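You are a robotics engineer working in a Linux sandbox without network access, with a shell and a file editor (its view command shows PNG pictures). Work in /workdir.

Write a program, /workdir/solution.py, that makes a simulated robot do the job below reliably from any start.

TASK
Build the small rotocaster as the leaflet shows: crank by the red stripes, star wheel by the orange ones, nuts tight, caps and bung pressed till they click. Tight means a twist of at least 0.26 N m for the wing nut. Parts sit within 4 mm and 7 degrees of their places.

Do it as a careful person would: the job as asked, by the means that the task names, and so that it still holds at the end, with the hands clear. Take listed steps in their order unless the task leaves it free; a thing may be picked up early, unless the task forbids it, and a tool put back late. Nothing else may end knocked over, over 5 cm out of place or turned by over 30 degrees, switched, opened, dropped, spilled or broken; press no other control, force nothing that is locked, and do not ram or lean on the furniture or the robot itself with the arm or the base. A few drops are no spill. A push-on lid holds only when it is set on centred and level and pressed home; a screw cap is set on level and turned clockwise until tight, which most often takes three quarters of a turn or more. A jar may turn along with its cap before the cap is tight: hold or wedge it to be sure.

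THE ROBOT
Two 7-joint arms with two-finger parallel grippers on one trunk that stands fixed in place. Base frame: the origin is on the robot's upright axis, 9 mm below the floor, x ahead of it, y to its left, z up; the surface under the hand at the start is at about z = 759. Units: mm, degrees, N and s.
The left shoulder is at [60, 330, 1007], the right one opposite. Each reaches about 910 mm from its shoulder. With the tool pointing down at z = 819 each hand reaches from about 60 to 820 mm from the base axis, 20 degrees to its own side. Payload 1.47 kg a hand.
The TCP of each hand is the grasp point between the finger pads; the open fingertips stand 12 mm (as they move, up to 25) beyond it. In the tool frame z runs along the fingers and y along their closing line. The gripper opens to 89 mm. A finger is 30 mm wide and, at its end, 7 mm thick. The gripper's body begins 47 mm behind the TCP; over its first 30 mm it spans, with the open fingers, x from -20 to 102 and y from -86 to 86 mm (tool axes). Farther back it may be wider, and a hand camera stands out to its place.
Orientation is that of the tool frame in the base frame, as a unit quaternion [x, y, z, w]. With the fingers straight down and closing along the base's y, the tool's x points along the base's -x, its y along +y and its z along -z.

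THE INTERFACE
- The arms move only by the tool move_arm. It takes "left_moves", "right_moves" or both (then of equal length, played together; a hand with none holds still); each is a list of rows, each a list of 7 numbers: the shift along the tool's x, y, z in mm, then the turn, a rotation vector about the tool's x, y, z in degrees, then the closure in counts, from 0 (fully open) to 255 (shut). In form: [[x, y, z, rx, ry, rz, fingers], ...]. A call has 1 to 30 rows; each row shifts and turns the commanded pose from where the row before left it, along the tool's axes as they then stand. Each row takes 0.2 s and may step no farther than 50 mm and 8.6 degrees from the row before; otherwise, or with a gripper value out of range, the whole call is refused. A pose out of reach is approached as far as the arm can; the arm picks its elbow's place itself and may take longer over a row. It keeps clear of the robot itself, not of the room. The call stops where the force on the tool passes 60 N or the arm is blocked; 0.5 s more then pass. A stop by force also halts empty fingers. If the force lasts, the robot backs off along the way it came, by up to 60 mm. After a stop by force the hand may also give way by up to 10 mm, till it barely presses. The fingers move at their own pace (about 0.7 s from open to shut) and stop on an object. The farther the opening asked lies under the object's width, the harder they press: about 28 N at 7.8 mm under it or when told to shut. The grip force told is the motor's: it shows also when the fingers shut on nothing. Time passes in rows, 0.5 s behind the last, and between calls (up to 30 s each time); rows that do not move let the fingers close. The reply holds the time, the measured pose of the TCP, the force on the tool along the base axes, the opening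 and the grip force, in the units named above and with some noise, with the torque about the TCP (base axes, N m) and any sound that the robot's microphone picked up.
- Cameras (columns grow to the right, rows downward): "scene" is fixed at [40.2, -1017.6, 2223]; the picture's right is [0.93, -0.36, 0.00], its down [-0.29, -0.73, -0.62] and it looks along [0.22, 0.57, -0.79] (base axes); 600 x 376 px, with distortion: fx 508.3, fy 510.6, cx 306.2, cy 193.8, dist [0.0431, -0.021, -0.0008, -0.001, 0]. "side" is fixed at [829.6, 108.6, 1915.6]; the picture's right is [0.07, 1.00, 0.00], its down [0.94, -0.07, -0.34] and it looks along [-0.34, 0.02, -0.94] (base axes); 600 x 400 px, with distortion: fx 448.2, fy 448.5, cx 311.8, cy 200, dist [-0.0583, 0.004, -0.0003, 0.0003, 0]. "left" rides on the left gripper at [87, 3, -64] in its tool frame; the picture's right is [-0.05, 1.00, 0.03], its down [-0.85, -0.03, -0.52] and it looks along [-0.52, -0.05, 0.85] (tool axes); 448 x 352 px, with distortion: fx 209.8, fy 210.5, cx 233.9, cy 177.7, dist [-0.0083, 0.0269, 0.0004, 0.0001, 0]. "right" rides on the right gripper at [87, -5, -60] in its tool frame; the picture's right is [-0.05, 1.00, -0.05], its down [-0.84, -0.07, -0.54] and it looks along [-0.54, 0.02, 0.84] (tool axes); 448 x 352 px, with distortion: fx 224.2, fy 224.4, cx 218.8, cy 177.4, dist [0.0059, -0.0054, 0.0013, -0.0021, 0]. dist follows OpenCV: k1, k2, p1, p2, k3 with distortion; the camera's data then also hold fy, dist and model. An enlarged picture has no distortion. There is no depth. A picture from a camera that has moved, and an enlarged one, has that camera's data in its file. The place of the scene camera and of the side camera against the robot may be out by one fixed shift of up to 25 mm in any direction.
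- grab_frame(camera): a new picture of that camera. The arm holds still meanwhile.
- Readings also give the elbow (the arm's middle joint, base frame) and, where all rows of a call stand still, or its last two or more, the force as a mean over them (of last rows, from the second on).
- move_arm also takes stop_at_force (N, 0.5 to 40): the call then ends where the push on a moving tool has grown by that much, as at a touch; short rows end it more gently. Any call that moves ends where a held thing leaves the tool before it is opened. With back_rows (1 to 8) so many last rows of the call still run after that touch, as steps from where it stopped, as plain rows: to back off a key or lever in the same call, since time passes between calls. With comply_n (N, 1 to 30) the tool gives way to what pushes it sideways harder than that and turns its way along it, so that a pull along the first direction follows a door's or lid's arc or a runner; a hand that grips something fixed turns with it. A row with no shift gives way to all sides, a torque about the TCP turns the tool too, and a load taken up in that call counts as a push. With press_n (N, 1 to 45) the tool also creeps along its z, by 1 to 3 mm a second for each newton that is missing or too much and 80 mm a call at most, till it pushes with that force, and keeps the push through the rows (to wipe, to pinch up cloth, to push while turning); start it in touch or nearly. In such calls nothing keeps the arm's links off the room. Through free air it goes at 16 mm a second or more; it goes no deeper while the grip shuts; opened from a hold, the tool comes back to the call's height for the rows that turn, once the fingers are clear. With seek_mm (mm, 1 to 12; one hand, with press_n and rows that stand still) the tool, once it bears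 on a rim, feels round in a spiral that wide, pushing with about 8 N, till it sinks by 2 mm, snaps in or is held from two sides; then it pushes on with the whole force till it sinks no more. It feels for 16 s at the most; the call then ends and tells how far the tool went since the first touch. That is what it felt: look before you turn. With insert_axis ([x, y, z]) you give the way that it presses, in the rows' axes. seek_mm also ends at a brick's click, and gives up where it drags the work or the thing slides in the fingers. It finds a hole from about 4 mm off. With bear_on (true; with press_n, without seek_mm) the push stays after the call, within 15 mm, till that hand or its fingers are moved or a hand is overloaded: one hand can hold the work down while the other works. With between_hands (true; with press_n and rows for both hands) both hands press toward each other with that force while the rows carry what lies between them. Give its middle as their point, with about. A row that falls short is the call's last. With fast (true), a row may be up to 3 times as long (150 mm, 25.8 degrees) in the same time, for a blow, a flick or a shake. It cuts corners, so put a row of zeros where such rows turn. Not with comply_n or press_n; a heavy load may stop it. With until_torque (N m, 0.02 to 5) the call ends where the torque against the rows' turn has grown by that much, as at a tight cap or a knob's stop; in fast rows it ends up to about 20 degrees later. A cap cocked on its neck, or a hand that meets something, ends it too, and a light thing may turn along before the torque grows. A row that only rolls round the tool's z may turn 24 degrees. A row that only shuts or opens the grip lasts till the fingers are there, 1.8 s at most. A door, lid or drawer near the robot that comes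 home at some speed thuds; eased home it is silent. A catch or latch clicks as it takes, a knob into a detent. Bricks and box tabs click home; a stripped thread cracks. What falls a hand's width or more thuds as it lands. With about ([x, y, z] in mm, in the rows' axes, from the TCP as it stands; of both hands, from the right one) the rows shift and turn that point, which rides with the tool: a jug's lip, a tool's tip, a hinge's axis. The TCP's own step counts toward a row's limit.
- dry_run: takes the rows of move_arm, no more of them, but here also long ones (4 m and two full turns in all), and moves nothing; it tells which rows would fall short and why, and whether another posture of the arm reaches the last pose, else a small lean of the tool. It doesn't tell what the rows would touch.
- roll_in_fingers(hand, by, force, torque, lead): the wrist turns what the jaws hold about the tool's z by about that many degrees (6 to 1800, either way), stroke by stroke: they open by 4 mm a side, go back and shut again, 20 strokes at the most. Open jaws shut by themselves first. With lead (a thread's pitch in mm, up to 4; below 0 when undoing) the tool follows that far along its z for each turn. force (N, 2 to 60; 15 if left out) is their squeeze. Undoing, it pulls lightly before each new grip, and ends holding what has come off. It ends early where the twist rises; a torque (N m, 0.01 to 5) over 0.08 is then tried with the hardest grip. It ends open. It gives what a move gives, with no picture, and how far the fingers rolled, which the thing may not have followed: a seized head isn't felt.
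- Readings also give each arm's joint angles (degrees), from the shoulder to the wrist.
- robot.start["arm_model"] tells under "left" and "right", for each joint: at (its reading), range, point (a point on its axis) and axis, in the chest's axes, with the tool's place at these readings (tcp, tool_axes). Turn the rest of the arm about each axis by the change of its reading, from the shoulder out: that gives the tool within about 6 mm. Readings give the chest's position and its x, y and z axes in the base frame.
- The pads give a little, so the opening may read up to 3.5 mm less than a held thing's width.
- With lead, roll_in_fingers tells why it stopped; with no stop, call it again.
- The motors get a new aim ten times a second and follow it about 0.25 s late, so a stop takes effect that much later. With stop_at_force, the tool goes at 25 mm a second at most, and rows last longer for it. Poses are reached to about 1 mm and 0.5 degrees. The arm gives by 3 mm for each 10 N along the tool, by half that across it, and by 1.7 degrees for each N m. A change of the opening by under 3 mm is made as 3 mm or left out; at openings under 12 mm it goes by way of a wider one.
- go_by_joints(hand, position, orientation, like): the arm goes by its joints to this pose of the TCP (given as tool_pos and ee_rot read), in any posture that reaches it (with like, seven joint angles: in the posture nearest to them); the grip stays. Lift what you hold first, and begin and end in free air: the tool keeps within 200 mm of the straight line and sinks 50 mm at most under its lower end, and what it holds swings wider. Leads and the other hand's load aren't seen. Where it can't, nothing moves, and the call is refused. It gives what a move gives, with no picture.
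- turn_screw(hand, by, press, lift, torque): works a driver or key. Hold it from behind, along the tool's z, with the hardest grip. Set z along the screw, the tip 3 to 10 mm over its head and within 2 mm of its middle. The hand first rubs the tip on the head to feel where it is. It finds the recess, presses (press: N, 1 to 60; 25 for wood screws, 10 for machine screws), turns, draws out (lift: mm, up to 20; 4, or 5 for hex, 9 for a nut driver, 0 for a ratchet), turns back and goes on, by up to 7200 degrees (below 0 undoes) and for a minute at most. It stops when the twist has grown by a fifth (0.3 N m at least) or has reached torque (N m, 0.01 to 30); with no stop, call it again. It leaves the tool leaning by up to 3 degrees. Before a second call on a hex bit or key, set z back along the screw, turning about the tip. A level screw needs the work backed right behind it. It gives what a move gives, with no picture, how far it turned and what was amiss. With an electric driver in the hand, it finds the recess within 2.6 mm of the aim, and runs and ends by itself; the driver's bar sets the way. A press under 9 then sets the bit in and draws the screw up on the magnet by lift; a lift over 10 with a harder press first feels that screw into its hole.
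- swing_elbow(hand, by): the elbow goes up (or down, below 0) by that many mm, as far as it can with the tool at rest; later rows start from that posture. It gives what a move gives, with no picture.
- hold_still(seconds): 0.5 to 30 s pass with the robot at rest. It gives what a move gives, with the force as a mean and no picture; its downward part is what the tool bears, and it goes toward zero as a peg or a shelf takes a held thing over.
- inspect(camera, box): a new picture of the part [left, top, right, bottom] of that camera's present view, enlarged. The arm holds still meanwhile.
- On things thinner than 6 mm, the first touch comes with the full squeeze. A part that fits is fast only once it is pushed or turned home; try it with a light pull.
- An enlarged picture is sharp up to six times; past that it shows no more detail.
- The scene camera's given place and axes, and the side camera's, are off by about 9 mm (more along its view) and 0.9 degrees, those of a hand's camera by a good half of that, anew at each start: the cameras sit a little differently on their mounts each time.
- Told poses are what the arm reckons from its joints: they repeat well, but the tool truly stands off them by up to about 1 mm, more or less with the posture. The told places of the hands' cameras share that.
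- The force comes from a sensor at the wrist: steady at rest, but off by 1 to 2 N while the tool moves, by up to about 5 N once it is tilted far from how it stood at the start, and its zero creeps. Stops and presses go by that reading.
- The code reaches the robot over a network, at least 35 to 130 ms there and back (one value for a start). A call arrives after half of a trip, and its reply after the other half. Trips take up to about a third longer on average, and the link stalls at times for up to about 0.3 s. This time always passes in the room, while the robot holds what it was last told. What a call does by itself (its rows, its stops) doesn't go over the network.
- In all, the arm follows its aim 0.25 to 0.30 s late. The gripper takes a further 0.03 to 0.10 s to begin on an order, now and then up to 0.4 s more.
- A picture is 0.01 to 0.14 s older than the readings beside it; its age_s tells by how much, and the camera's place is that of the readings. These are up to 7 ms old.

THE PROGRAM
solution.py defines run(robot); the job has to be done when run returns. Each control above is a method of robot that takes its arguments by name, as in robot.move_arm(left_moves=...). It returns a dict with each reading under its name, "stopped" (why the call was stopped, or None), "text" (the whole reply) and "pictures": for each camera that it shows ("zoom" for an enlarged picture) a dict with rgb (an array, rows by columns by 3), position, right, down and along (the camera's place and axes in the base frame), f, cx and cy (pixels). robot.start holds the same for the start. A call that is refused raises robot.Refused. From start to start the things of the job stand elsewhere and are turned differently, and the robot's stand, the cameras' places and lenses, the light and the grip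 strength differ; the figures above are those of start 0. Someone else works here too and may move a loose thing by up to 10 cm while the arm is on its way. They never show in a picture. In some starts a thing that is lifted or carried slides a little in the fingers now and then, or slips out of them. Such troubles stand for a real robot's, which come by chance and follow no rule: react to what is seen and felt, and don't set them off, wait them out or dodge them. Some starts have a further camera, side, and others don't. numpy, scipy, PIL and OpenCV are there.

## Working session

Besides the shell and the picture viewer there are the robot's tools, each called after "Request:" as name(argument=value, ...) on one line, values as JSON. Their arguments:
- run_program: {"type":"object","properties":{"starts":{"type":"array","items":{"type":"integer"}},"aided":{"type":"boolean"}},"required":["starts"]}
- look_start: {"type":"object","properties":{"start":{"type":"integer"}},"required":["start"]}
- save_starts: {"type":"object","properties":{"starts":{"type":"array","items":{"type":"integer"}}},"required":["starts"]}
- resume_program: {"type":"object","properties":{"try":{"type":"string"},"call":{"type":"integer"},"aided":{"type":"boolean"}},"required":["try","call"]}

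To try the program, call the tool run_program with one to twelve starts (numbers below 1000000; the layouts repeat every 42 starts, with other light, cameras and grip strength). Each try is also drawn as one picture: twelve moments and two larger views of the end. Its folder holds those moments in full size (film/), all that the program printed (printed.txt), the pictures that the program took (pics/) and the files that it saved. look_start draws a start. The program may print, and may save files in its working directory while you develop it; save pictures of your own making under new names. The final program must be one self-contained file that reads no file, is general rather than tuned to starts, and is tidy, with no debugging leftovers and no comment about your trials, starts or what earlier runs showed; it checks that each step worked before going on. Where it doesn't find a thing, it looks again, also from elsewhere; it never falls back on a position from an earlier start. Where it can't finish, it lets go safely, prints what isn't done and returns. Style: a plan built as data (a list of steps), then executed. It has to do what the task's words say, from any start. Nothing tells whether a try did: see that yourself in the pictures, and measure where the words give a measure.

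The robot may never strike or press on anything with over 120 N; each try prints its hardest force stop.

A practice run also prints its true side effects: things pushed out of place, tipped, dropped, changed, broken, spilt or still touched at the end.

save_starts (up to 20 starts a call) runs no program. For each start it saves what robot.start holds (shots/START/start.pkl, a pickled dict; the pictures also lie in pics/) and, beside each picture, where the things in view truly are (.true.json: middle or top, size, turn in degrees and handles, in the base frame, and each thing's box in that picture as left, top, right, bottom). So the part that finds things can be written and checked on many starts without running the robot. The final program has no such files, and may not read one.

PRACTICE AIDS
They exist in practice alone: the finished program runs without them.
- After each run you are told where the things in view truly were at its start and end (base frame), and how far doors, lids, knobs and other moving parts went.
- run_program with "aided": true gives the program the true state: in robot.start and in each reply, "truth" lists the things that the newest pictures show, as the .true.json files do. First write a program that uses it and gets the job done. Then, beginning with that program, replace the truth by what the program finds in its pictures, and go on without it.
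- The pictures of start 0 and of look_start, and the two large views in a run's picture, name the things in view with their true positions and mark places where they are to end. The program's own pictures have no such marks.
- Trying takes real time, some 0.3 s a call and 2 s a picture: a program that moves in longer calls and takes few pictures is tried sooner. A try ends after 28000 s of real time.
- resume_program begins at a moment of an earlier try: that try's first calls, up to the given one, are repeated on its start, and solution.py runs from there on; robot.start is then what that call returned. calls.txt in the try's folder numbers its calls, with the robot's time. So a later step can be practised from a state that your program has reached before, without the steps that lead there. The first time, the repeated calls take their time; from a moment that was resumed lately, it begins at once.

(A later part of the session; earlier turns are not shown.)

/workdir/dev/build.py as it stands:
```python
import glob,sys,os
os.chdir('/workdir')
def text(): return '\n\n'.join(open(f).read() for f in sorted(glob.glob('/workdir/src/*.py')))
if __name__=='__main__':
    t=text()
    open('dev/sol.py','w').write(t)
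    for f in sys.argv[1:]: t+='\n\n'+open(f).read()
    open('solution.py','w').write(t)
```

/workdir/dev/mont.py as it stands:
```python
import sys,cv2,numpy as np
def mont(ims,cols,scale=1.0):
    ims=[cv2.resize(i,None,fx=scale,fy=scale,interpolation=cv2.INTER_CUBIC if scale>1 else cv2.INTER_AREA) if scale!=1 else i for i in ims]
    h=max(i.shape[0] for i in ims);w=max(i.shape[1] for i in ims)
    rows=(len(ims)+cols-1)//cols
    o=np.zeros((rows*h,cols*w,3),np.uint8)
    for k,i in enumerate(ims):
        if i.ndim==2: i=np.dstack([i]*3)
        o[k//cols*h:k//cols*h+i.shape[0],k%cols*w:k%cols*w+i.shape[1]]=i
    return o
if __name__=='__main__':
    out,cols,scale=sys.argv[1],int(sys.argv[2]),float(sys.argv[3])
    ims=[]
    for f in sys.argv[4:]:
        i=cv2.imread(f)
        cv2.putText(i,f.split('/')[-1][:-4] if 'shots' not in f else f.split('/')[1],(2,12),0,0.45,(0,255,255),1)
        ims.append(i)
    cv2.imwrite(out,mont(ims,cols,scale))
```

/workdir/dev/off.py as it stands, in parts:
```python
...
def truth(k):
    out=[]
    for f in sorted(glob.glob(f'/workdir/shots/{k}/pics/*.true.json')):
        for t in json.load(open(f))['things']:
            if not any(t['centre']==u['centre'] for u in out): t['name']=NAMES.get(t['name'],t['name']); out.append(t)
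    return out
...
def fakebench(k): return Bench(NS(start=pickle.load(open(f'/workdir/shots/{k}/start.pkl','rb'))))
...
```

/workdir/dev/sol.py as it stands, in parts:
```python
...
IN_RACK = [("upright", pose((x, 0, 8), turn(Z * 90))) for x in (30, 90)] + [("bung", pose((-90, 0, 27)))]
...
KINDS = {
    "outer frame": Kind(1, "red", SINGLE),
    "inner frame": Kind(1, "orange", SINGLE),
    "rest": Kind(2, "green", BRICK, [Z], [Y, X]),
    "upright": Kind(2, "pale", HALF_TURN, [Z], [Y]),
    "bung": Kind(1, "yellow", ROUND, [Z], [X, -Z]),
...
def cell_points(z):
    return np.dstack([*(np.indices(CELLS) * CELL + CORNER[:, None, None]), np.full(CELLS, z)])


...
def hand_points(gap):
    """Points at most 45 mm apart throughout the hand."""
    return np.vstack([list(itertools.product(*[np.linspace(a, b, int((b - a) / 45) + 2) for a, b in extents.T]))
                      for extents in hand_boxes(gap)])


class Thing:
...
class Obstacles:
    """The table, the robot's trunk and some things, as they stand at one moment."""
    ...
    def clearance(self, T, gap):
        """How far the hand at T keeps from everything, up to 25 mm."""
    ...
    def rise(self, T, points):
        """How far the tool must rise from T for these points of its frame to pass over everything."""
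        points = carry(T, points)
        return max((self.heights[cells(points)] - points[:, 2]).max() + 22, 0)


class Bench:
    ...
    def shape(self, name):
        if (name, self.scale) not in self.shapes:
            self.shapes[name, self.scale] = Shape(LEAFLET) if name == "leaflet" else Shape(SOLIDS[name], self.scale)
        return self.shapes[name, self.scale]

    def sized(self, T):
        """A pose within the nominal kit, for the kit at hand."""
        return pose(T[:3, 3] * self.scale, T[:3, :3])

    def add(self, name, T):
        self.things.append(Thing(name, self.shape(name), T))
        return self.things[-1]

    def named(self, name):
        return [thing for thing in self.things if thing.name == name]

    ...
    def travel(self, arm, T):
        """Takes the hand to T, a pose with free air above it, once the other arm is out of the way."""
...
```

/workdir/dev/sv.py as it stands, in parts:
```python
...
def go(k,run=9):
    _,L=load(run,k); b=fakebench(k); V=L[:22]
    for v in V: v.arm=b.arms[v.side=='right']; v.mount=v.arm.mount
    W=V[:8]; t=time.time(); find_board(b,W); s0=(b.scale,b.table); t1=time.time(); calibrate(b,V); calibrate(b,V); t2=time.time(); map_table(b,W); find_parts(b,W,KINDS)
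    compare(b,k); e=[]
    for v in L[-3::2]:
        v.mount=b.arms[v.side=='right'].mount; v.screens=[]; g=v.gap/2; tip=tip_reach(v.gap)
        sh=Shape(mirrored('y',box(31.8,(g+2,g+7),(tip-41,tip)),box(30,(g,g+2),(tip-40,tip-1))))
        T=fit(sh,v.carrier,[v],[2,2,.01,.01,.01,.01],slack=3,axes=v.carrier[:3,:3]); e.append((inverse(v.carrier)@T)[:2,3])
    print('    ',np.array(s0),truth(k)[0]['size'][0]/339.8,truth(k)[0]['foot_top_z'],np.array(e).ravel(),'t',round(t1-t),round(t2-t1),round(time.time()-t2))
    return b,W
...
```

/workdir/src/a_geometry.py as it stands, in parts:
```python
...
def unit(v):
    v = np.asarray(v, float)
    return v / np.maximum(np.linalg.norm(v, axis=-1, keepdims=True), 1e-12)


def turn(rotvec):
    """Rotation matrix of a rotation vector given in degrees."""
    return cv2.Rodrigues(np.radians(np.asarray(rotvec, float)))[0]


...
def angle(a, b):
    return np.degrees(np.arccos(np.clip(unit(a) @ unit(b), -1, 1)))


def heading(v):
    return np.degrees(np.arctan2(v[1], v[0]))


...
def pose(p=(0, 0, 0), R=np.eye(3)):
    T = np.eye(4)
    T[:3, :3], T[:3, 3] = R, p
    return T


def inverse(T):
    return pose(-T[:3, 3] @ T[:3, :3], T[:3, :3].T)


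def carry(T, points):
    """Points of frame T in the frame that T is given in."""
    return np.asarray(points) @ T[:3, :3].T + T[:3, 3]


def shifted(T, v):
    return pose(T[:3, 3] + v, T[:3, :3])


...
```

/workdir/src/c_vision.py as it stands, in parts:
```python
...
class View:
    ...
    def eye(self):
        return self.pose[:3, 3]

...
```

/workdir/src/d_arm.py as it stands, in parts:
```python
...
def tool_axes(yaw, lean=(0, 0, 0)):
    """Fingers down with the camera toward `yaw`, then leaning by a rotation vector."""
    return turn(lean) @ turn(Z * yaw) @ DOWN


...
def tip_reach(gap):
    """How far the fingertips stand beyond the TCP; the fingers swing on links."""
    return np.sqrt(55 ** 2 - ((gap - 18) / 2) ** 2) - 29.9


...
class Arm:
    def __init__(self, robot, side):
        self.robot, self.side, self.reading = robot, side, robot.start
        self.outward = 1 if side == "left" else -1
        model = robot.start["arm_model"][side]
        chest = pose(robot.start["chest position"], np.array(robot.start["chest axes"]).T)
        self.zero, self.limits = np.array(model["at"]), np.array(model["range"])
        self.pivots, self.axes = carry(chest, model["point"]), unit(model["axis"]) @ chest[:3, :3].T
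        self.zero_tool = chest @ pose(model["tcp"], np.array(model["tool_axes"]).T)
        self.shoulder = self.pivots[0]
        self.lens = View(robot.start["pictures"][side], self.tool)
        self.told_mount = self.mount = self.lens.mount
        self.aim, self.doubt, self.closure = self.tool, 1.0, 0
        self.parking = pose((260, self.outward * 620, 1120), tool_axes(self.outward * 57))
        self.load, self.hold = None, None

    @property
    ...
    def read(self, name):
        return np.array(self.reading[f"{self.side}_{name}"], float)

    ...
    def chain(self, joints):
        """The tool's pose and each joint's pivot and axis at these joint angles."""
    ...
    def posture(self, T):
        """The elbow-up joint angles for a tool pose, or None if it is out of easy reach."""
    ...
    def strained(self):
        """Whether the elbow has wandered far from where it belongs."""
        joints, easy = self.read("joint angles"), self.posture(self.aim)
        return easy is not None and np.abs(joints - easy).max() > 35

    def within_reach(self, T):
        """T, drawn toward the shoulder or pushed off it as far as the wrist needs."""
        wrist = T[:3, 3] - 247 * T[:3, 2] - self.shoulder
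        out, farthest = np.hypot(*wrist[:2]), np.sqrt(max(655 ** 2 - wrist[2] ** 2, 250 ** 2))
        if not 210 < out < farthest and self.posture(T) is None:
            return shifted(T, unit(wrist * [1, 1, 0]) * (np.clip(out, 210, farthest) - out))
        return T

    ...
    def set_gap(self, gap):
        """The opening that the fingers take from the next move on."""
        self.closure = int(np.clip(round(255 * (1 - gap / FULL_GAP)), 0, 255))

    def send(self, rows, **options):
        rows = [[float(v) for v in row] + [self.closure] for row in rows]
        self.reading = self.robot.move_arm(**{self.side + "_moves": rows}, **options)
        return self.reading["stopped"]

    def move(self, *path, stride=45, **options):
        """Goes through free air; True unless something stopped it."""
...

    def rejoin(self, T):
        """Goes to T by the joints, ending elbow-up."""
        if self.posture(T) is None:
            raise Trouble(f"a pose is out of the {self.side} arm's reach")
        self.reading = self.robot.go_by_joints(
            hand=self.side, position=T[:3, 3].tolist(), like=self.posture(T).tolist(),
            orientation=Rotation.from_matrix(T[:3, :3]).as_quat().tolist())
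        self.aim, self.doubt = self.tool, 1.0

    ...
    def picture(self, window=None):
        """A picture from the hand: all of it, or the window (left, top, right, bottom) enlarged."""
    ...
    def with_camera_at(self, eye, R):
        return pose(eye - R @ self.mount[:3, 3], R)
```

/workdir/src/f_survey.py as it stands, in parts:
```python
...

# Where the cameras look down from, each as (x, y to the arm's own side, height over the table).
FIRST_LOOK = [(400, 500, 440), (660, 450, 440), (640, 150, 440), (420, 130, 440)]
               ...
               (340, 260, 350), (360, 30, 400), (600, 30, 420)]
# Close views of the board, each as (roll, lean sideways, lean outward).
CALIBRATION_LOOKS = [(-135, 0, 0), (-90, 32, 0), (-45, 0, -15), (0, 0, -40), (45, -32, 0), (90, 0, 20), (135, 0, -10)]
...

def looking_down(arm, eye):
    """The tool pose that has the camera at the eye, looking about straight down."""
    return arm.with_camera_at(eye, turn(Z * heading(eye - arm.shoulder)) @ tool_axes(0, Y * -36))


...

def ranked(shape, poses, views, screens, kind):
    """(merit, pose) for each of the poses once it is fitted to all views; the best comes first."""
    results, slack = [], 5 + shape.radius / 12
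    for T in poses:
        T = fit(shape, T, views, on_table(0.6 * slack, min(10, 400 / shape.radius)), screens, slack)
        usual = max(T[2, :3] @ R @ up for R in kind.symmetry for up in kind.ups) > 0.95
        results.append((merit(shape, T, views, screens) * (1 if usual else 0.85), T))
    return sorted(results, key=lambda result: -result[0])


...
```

View /workdir/pics/a.png

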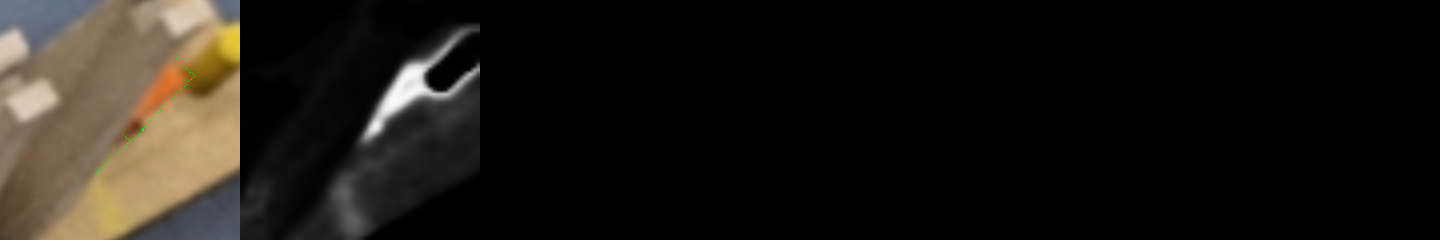

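```bash
cd /workdir && python3 - <<'E'
p='/workdir/src/f_survey.py'; t=open(p).read()
a=t.index("# Where the cameras look"); b=t.index("# Close views")
t=t[:a]+'''# Where the cameras look down from, each as (x, y to the arm's own side, roll).
FIRST_LOOK = [(350, 500, -45), (600, 575, 45), (550, 425, -90), (600, 125, -90), (500, 125, -45)]
SECOND_LOOK = [(450, 550, 90), (720, 450, -45), (700, 220, 0), (450, 275, 0), (350, 80, 45)]
'''+t[b:]
a=t.index("def looking_down"); b=t.index("def ranked")
t=t[:a]+'''def looking_down(arm, eye, roll):
    """The tool pose that has the camera at the eye, or as near as it gets, looking about straight down."""
    R = turn(Z * (heading(eye - arm.shoulder) + arm.outward * roll)) @ tool_axes(0, Y * -30)
    return arm.within_reach(arm.with_camera_at(eye, R))


def look_over(bench, places):
    views = []
    for arm in sorted(bench.arms, key=lambda arm: arm is not bench.active):
        arm.set_gap(0)
        for x, y, roll in places:
            bench.travel(arm, looking_down(arm, np.array([x, y * arm.outward, bench.table + 440]), roll))
            views.append(arm.picture())
    return views


'''+t[b:]
open(p,'w').write(t)
p='/workdir/src/d_arm.py'; t=open(p).read()
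t=t.replace('''        joints, easy = self.read("joint angles"), self.posture(self.aim)
        return easy is not None and np.abs(joints - easy).max() > 35
''','''        easy = self.posture(self.aim)
        return easy is not None and np.linalg.norm(self.chain(easy)[1][3] - self.read("elbow")) > 70
''')
t=t.replace('''    def rejoin(self''','''    def settle(self, T, point, way):
        """Goes to T, and tries again while this point of the tool ends off the line along `way`."""
        for _ in range(4):
            self.move(T)
            miss = carry(T, point) - carry(self.tool, point)
            if np.linalg.norm(np.cross(miss, way)) < 0.35:
                return
            T = shifted(T, -0.4 * way)

    def advance(self, way, distance, force):
        """Goes straight on till it is pushed back with this force; True if it was."""
        n = int(np.clip(distance / 4, 1, 29)) + 1
        touched = self.send([[*way @ self.aim[:3, :3] * distance / n, 0, 0, 0]] * n, stop_at_force=force)
        gone = (self.tool - self.aim)[:3, 3] @ way if touched else distance
        self.aim = shifted(self.aim, way * gone)
        return bool(touched)

    def press(self, way, force, seconds=1.0, **options):
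        """Pushes along `way` with this force, then eases off."""
        self.send([[0] * 6] * int(seconds * 5), press_n=force, insert_axis=(way @ self.aim[:3, :3]).tolist(), **options)
        reached = self.tool
        give = (self.force - self.idle_force) @ reached[:3, :3] * [0.15, 0.15, 0.3]
        self.aim, self.doubt = reached @ pose(-give), 1.0
        self.move(reached)
        return reached

    def grip(self, gap):
        self.set_gap(gap)
        self.send([[0] * 6] * 2)

    def raise_elbow(self):
        self.reading = self.robot.swing_elbow(hand=self.side, by=200)

    def rejoin(self''')
t=t.replace("        self.load, self.hold = None, None\n","        self.load, self.hold, self.idle_force, self.heard = None, None, np.zeros(3), \"\"\n")
t=t.replace('''**options)
        return self.reading["stopped"]''','''**options)
        self.heard += self.reading["text"]
        return self.reading["stopped"]''')
open(p,'w').write(t)
E
cat > src/g_planning.py <<'E'
# ---------------------------------------------------------------------------
# Choosing the arm and the grip
# ---------------------------------------------------------------------------

# A point between the pads, the closing line, the width there, how far the fingertips may go past
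# the point, and how much worse this grip is than the best.
Grip = collections.namedtuple("Grip", "point axis width deepest cost", defaults=(0,))
CAP_GRIPS = [Grip((0, 0, 11), X, 38.6, 8), Grip((0, 0, 14), Y, 14.2, 5.5, 1)]
GRIPS = {
    "peg": [Grip((0, 0, 38), Y, 14, 14)],
    "rest": [Grip((0, 0, 102), Y, 36, 20)],
    "upright": [Grip((0, 0, 125), Y, 15, 20), Grip((0, 0, 134), X, 28, 8, 2)],
    "outer frame": [grip for a, b in itertools.product((1, -1), repeat=2) for grip in (
        Grip((106.5 * a, 38 * b, 17), X, 14.2, 14), Grip((36 * a, 78.1 * b, 8), Y, 14, 5.5, 3))],
    "inner frame": [Grip((x, y, 17), Y, 12.1, 14) for x in (-28, 28) for y in (-52.15, 52.15)],
    "blue cap": CAP_GRIPS, "black cap": CAP_GRIPS,
    "crank": [Grip((35, -52, 0), Y, 17.8, 5.5), Grip((7.8, 0, 0), X, 15.6, 5.5, 2)],
    "star wheel": [Grip((0, 0, 17), X, 42.4, 36), Grip((0, 0, 13), Y, 14, 14, 1)],
    "lower mould": [Grip((0, 0, 16), Y, 53.8, 11), Grip((0, 0, 16), X, 69.8, 11, 1)],
    "upper mould": [Grip((0, 0, 16), Y, 53.8, 11), Grip((0, 0, 16), X, 69.8, 11, 1)],
    "batten": [Grip((0, 0, 5.5), Y, 32, 3.5), Grip((28, 0, 5.5), Y, 32, 3.5, 3)],
    "wing nut": [Grip((0, 0, 16), Y, 3.2, 3.5)],
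    "bung": [Grip((0, 0, 18), Y, 18, 8)],
}
DEPTHS, SIDE_SHIFTS = (36, 20, 14, 11, 8, 5.5, 3.5, 1.5), (0, -6, 6, -11, 11)
MOST_LEAN = 62

# hold is the part's pose in the tool frame; start and goal are its poses before and after.
Transfer = collections.namedtuple("Transfer", "cost arm hold width start goal")


def alike(thing, T):
    """All poses in which the thing looks as it does at T."""
    middle = thing.shape.middle
    return [T @ pose(middle - R @ middle, R) for R in KINDS[thing.name].symmetry]


def lean_cost(R):
    """Leaning is bad, the more so with the camera low; pads that slope can't be trusted."""
    lean = angle(R[:3, 2], -Z)
    return (lean / 18) ** 2 + 4 * min(R[2, 0], 0) ** 2 if lean < MOST_LEAN and abs(R[2, 1]) < 0.3 else np.inf


def reach_cost(arm, T, rise):
    """How awkward T and the way down to it are for the arm."""
    slack = np.inf
    for P in (T, shifted(T, Z * rise)):
        joints = arm.posture(P)
        if joints is None:
            return np.inf
        slack = min(slack, arm.slack(joints))
    return max(20 - slack, 0) * 0.2


def room_cost(obstacles, T, width, back=0 * Z):
    """How tight it is for the hand at T, shut and a little open, coming from above and then from `back`."""
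    room = obstacles.clearance(T, width)
    for offset in (0 * Z, back + 12 * Z, back + 35 * Z, back + 80 * Z) + (back,) * bool(back.any()):
        if room > 1.2:
            room = min(room, obstacles.clearance(shifted(T, offset), width + 9))
    return max(4 - room, 0) if room > 1.2 else np.inf


def orientations(grip):
    """The ways in which the tool may point at a grip, as rotations within the part."""
    for side, tilt in itertools.product((1, -1), np.arange(0, 360, 7.5)):
        y, z = side * grip.axis, turn(grip.axis * tilt) @ -Z
        yield np.column_stack([np.cross(y, z), y, z])


def plan_transfer(bench, thing, start, goal, back=0 * Z, worst=45.0, arms=None):
    """The best way to take the thing at start and set it at goal with one grip, or None."""
    obstacles, itself = bench.obstacles(thing), Obstacles([Thing(thing.name, thing.shape, np.eye(4))], -1e3)
    ends, options, best = [alike(thing, start), alike(thing, goal)], [], None
    for grip in GRIPS[thing.name]:
        for R in orientations(grip):
            leans = [[(lean_cost(T[:3, :3] @ R), T) for T in poses] for poses in ends]
            options.append((grip.cost + sum(min(cost for cost, _ in end) for end in leans), grip, R, leans))
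    for least, grip, R, leans in sorted(options, key=lambda option: option[0]):
        width, point = grip.width * bench.scale, np.array(grip.point) * bench.scale
        seats = sorted((0.15 * abs(aside) + 3 * np.log(grip.deepest / depth + 1) - 2,
                        pose(point + R @ [aside, 0, depth * bench.scale - tip_reach(width)], R).tolist())
                       for depth in DEPTHS if depth <= grip.deepest for aside in SIDE_SHIFTS)
        for arm in arms or bench.arms:
            if least >= worst:
                return best
            reachable = [reachable_ends(arm, obstacles, thing, end, np.array(seats[0][1])) for end in leans]
            for seat_cost, G in seats if all(reachable) else ():
                G, total, chosen = np.array(G), grip.cost + seat_cost, []
                if total + reachable[0][0][0] + reachable[1][0][0] >= worst or itself.clearance(G, width + 3) < 1:
                    continue
                for end, way_in in zip(reachable, (0 * Z, back)):
                    cost, T = roomiest(obstacles, end, G, width, way_in, worst - total)
                    total, chosen = total + cost, chosen + [T]
                if total < worst:
                    worst, best = total - 0.3, Transfer(total, arm, inverse(G), width, *chosen)
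    return best


def reachable_ends(arm, obstacles, thing, ends, G):
    """(cost, pose) for those of the part's poses at which the arm can hold it by G; the best comes first."""
    points = np.vstack([hand_points(40), carry(inverse(G), thing.shape.vertices)])
    ends = [(cost + reach_cost(arm, T @ G, max(obstacles.rise(T @ G, points), 50)), T)
            for cost, T in ends if cost < np.inf]
    return sorted((end for end in ends if end[0] < np.inf), key=lambda end: end[0])


def roomiest(obstacles, ends, G, width, back, worst):
    best = (np.inf, None)
    for cost, T in ends:
        if cost < min(best[0] - 0.3, worst):
            best = min(best, (cost + room_cost(obstacles, T @ G, width, back), T), key=lambda end: end[0])
    return best
E
cat > src/i_plan.py <<'E'
# ---------------------------------------------------------------------------
# The build, in the leaflet's order
# ---------------------------------------------------------------------------

# A part goes to the pose `at` within its host. It goes in along `way` (in the host's axes), and first
# meets the host `depth` mm short of its place. `finish` tells how it is made fast.
Step = collections.namedtuple("Step", "label part host at depth finish way", defaults=("set", -Z))
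ACROSS = turn(Z * 90)
PLAN = [
    Step("peg", "peg", "board", pose((22, 0, 6)), 15),
    Step("orange-side rest", "rest", "board", pose((0, -68.1, 11)), 10),
    Step("plain-side rest", "rest", "board", pose((0, 68.1, 11)), 10),
    Step("red-side upright", "upright", "board", pose((130.1, 0, 11), ACROSS), 32),
    Step("plain-side upright", "upright", "board", pose((-130.1, 0, 11), ACROSS), 32),
    Step("outer frame", "outer frame", "board", pose((0, 0, 130)), 12),
    Step("inner frame", "inner frame", "outer frame", pose(), 12),
    Step("red-side blue cap", "blue cap", "red-side upright", pose((0, 0, 134)), 8, "click"),
    Step("plain-side blue cap", "blue cap", "plain-side upright", pose((0, 0, 134)), 8, "click"),
    Step("orange-side black cap", "black cap", "outer frame", pose((0, -78.1, 14.8)), 8, "click"),
    Step("plain-side black cap", "black cap", "outer frame", pose((0, 78.1, 14.8)), 8, "click"),
    Step("crank", "crank", "outer frame", pose((143, 0, 18)), 18, "push", -X),
    Step("star wheel", "star wheel", "inner frame", pose((0, -98, 18)), 18, "push", Y),
    Step("lower mould", "lower mould", "inner frame", pose((0, 0, 6)), 8),
    Step("upper mould", "upper mould", "lower mould", pose((0, 0, 21.8)), 6),
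    Step("batten", "batten", "inner frame", pose((0, 0, 49.6)), 19),
    Step("first wing nut", "wing nut", "inner frame", pose((50.2, 0, 59.6)), 9, "screw"),
    Step("second wing nut", "wing nut", "inner frame", pose((-50.2, 0, 59.6)), 9, "screw"),
    Step("bung", "bung", "upper mould", pose((0, 0, 21.8)), 16, "click"),
]
E
cat > dev/plan_all.py <<'E'
from off import *
def truthbench(k):
    b=fakebench(k); tr=truth(k); bt=tr[0]; b.scale=bt['size'][0]/340; b.table=bt['foot_top_z'][0]
    for t in tr:
        sh=b.shape(t['name']); R=turn(Z*t['yaw'])@turn(X*90*(t['tilt']>45)); T=pose(np.array(t['centre'])-R@sh.middle,R)
        if t['name']=='board': T[2,3]=b.table
        elif t['foot_top_z'][0]<b.table+3: T[2,3]+=b.table-carry(T,sh.vertices)[:,2].min()
        b.add(t['name'],T)
    b.placed['board']=b.things[0]; u=sorted(b.named('upright'),key=lambda t:t.middle[1]); d=unit(u[1].middle-u[0].middle)
    r=b.add('rack',pose([*(u[0].middle-30*b.scale*d)[:2],b.table],turn(Z*heading(d)))); b.add('bung',r.pose@b.sized(IN_RACK[2][1]))
    P=cell_points(0); b.bare=np.float32((P[...,0]>230)&(P[...,0]<1000)&(abs(P[...,1])<720))
    b.add('leaflet',pose([max(750,carry(b.things[0].pose,b.things[0].shape.vertices)[:,0].max()+40),b.things[0].middle[1]+60,b.table]))
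    return b
if __name__=='__main__':
  for k in map(int,sys.argv[1:]):
    b=truthbench(k); o=[]; t0=time.time()
    for s in PLAN:
        host=b.placed[s.host]; goal=host.pose@b.sized(s.at); way=host.pose[:3,:3]@s.way; back=-way*(s.depth+10)*(abs(way[2])<.5)
        c=[t for t in b.named(s.part) if not t.built]
        if not c: b.placed[s.label]=b.add(s.part,goal); b.placed[s.label].built=True; continue
        P=[(plan_transfer(b,t,t.pose,goal,back),t) for t in c]; p,t=min(P,key=lambda x:x[0].cost if x[0] else 99)
        ln=lambda T:round(angle((T@inverse(p.hold))[:3,2],-Z))
        o.append(f"{s.part[:3]}:"+(f"{p.arm.side[0]}{p.cost:.0f}({ln(p.start)},{ln(p.goal)})".replace('(0,0)','') if p else 'NONE'))
        t.pose,t.built=goal,True; b.placed[s.label]=t
    print(k,round(time.time()-t0),' '.join(o),flush=True)
E
python3 dev/build.py; (python3 dev/plan_all.py 0 1 2 3 4 5 6 7 8 9 > /tmp/a & python3 dev/plan_all.py 10 11 12 13 14 15 16 17 18 19 > /tmp/b; wait; cat /tmp/a /tmp/b)
```

```text
0 16 peg:r1(8,8) res:l0 res:l0 upr:r0 upr:r5(22,22) out:l0 inn:NONE blu:r2 blu:NONE bla:NONE cra:l1 sta:r4(8,8) low:r4 upp:r0 bat:r2 bun:r2
1 8 peg:l0 res:l0 res:l0 upr:r0(8,8) upr:r1(15,15) out:l0 inn:l3 blu:r20(37,52) bla:r1 bla:r26(45,45) cra:l0 sta:r2 low:r3 upp:r0 bat:r2 bun:r2
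2 13 peg:r0 res:l0 res:l1 upr:r1(8,8) upr:r1(15,15) out:l1(8,8) inn:l8 blu:NONE blu:r20(37,53) bla:r1 cra:l13(38,38) sta:r28(52,38) low:r4 upp:r0 bat:r2 bun:r6(15,15)
3 16 peg:r0 res:l0 res:r1(15,15) upr:r0 upr:r0 out:l0 inn:NONE blu:r2 bla:r23(52,38) bla:l24(52,38) cra:r1 sta:r3(8,8) low:r4 upp:r3(8,8) bat:r2 bun:r2
4 13 peg:r4(22,22) res:l0 res:l0 upr:r0(8,8) upr:r13(38,38) out:l5(23,23) inn:l8 blu:r21(38,52) blu:NONE bla:NONE cra:r1 sta:r8(30,30) low:l8(22,22) upp:l1(8,8) bat:l2 bun:r6(8,8)
5 13 peg:r0 res:l0 res:l0 upr:r0 upr:r4(22,22) out:l3 inn:l8 blu:r21(38,52) blu:l23(30,60) bla:r26(45,45) cra:r8(15,15) sta:r3 low:r4 upp:r0 bat:l2 bun:r2
6 11 peg:r0 res:l0 res:l0 upr:r0 upr:r0 out:l0 inn:l3 blu:r20(38,52) bla:l23(60,30) bla:NONE cra:r1 sta:r3 low:r5 upp:r0 bat:l2 bun:r2
7 12 peg:l0 res:l0 res:l1(8,8) upr:l2(15,15) upr:r0 out:l0 inn:l8 blu:NONE blu:r21(30,60) bla:r25(52,38) cra:r19(45,45) sta:r4(8,8) low:l4 upp:l0 bat:l2 bun:r8(15,15)
8 14 peg:r2(8,8) res:l0 res:l1(8,8) upr:r0 upr:r0 out:l14(38,38) inn:l8 blu:r21(37,52) blu:NONE bla:NONE cra:r1 sta:r4 low:r4 upp:r1 bat:l2 bun:r2
9 11 peg:r3(8,8) res:l0 res:l0 upr:r0 upr:r2(8,8) out:l0 inn:l3 blu:r20(37,52) blu:NONE bla:NONE cra:r1 sta:r3(8,8) low:r3 upp:l0 bat:l2 bun:r3
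10 14 peg:r0 res:l0 res:l0 upr:r12(38,38) upr:r2(15,15) out:l0 inn:r8 blu:NONE bla:r23(45,45) bla:l22(52,38) cra:r6(22,22) sta:r4(8,8) low:r4 upp:l0 bat:r2 bun:r4(8,8)
11 17 peg:r1(8,8) res:l0 res:l0 upr:r0 upr:r0(8,8) out:l1 inn:l3 blu:r21(30,60) blu:NONE bla:NONE cra:r0 sta:NONE low:r3 upp:l0 bat:l2 bun:r2
12 10 peg:l0 res:r3(22,22) res:l0 upr:r0 upr:r0 out:NONE inn:l3 blu:NONE bla:r1 bla:r21(52,38) cra:r4(15,15) sta:r3(8,8) low:r4 upp:r0 bat:r2 bun:r2
13 11 peg:r0(8,8) res:l0(8,8) res:l0 upr:r5(22,22) upr:r0(8,8) out:l0 inn:l3 blu:r10(30,30) bla:NONE bla:r26(45,45) cra:NONE sta:r8(30,30) low:r7(15,15) upp:r2(15,15) bat:l2 bun:r5(8,8)
14 11 peg:r1(8,8) res:l0 res:l1(8,8) upr:r0 upr:r0 out:l0 inn:l4 blu:r21(38,52) bla:r23(52,38) bla:NONE cra:r1 sta:r3 low:l5 upp:r0 bat:r2 bun:r2
15 13 peg:l0 res:l0 res:l0 upr:r0 upr:r2(15,15) out:l1(8,8) inn:r3 blu:l20(30,60) bla:l21(52,38) bla:NONE cra:r0 sta:r3 low:r3 upp:r0 bat:l2 bun:r3
16 9 peg:r0 res:l0 res:l1(8,8) upr:r3(15,15) upr:r0 out:l0 inn:l3 blu:NONE bla:r1 bla:r5(8,8) cra:l2(8,8) sta:r3 low:r3 upp:l0 bat:r2 bun:r2
17 12 peg:r0 res:l1(15,15) res:l1 upr:r4(15,15) upr:r0(8,8) out:l0 inn:r4 blu:NONE blu:NONE bla:r21(52,38) cra:r5(15,15) sta:r3 low:r4 upp:r0 bat:r2 bun:r5(8,8)
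18 8 peg:r0 res:l0 res:l0 upr:r0(8,8) upr:r0(8,8) out:l0 inn:r3 blu:r20(30,60) blu:l20(38,52) bla:r1 cra:r0 sta:r2 low:r3 upp:r0 bat:l2 bun:r3
19 11 peg:r0 res:l0 res:l0 upr:r0 upr:r0 out:l3(8,8) inn:l3 blu:r20(37,52) blu:l20(37,52) bla:NONE cra:r1 sta:r3 low:r4 upp:l3(8,8) bat:l2 bun:r2
```

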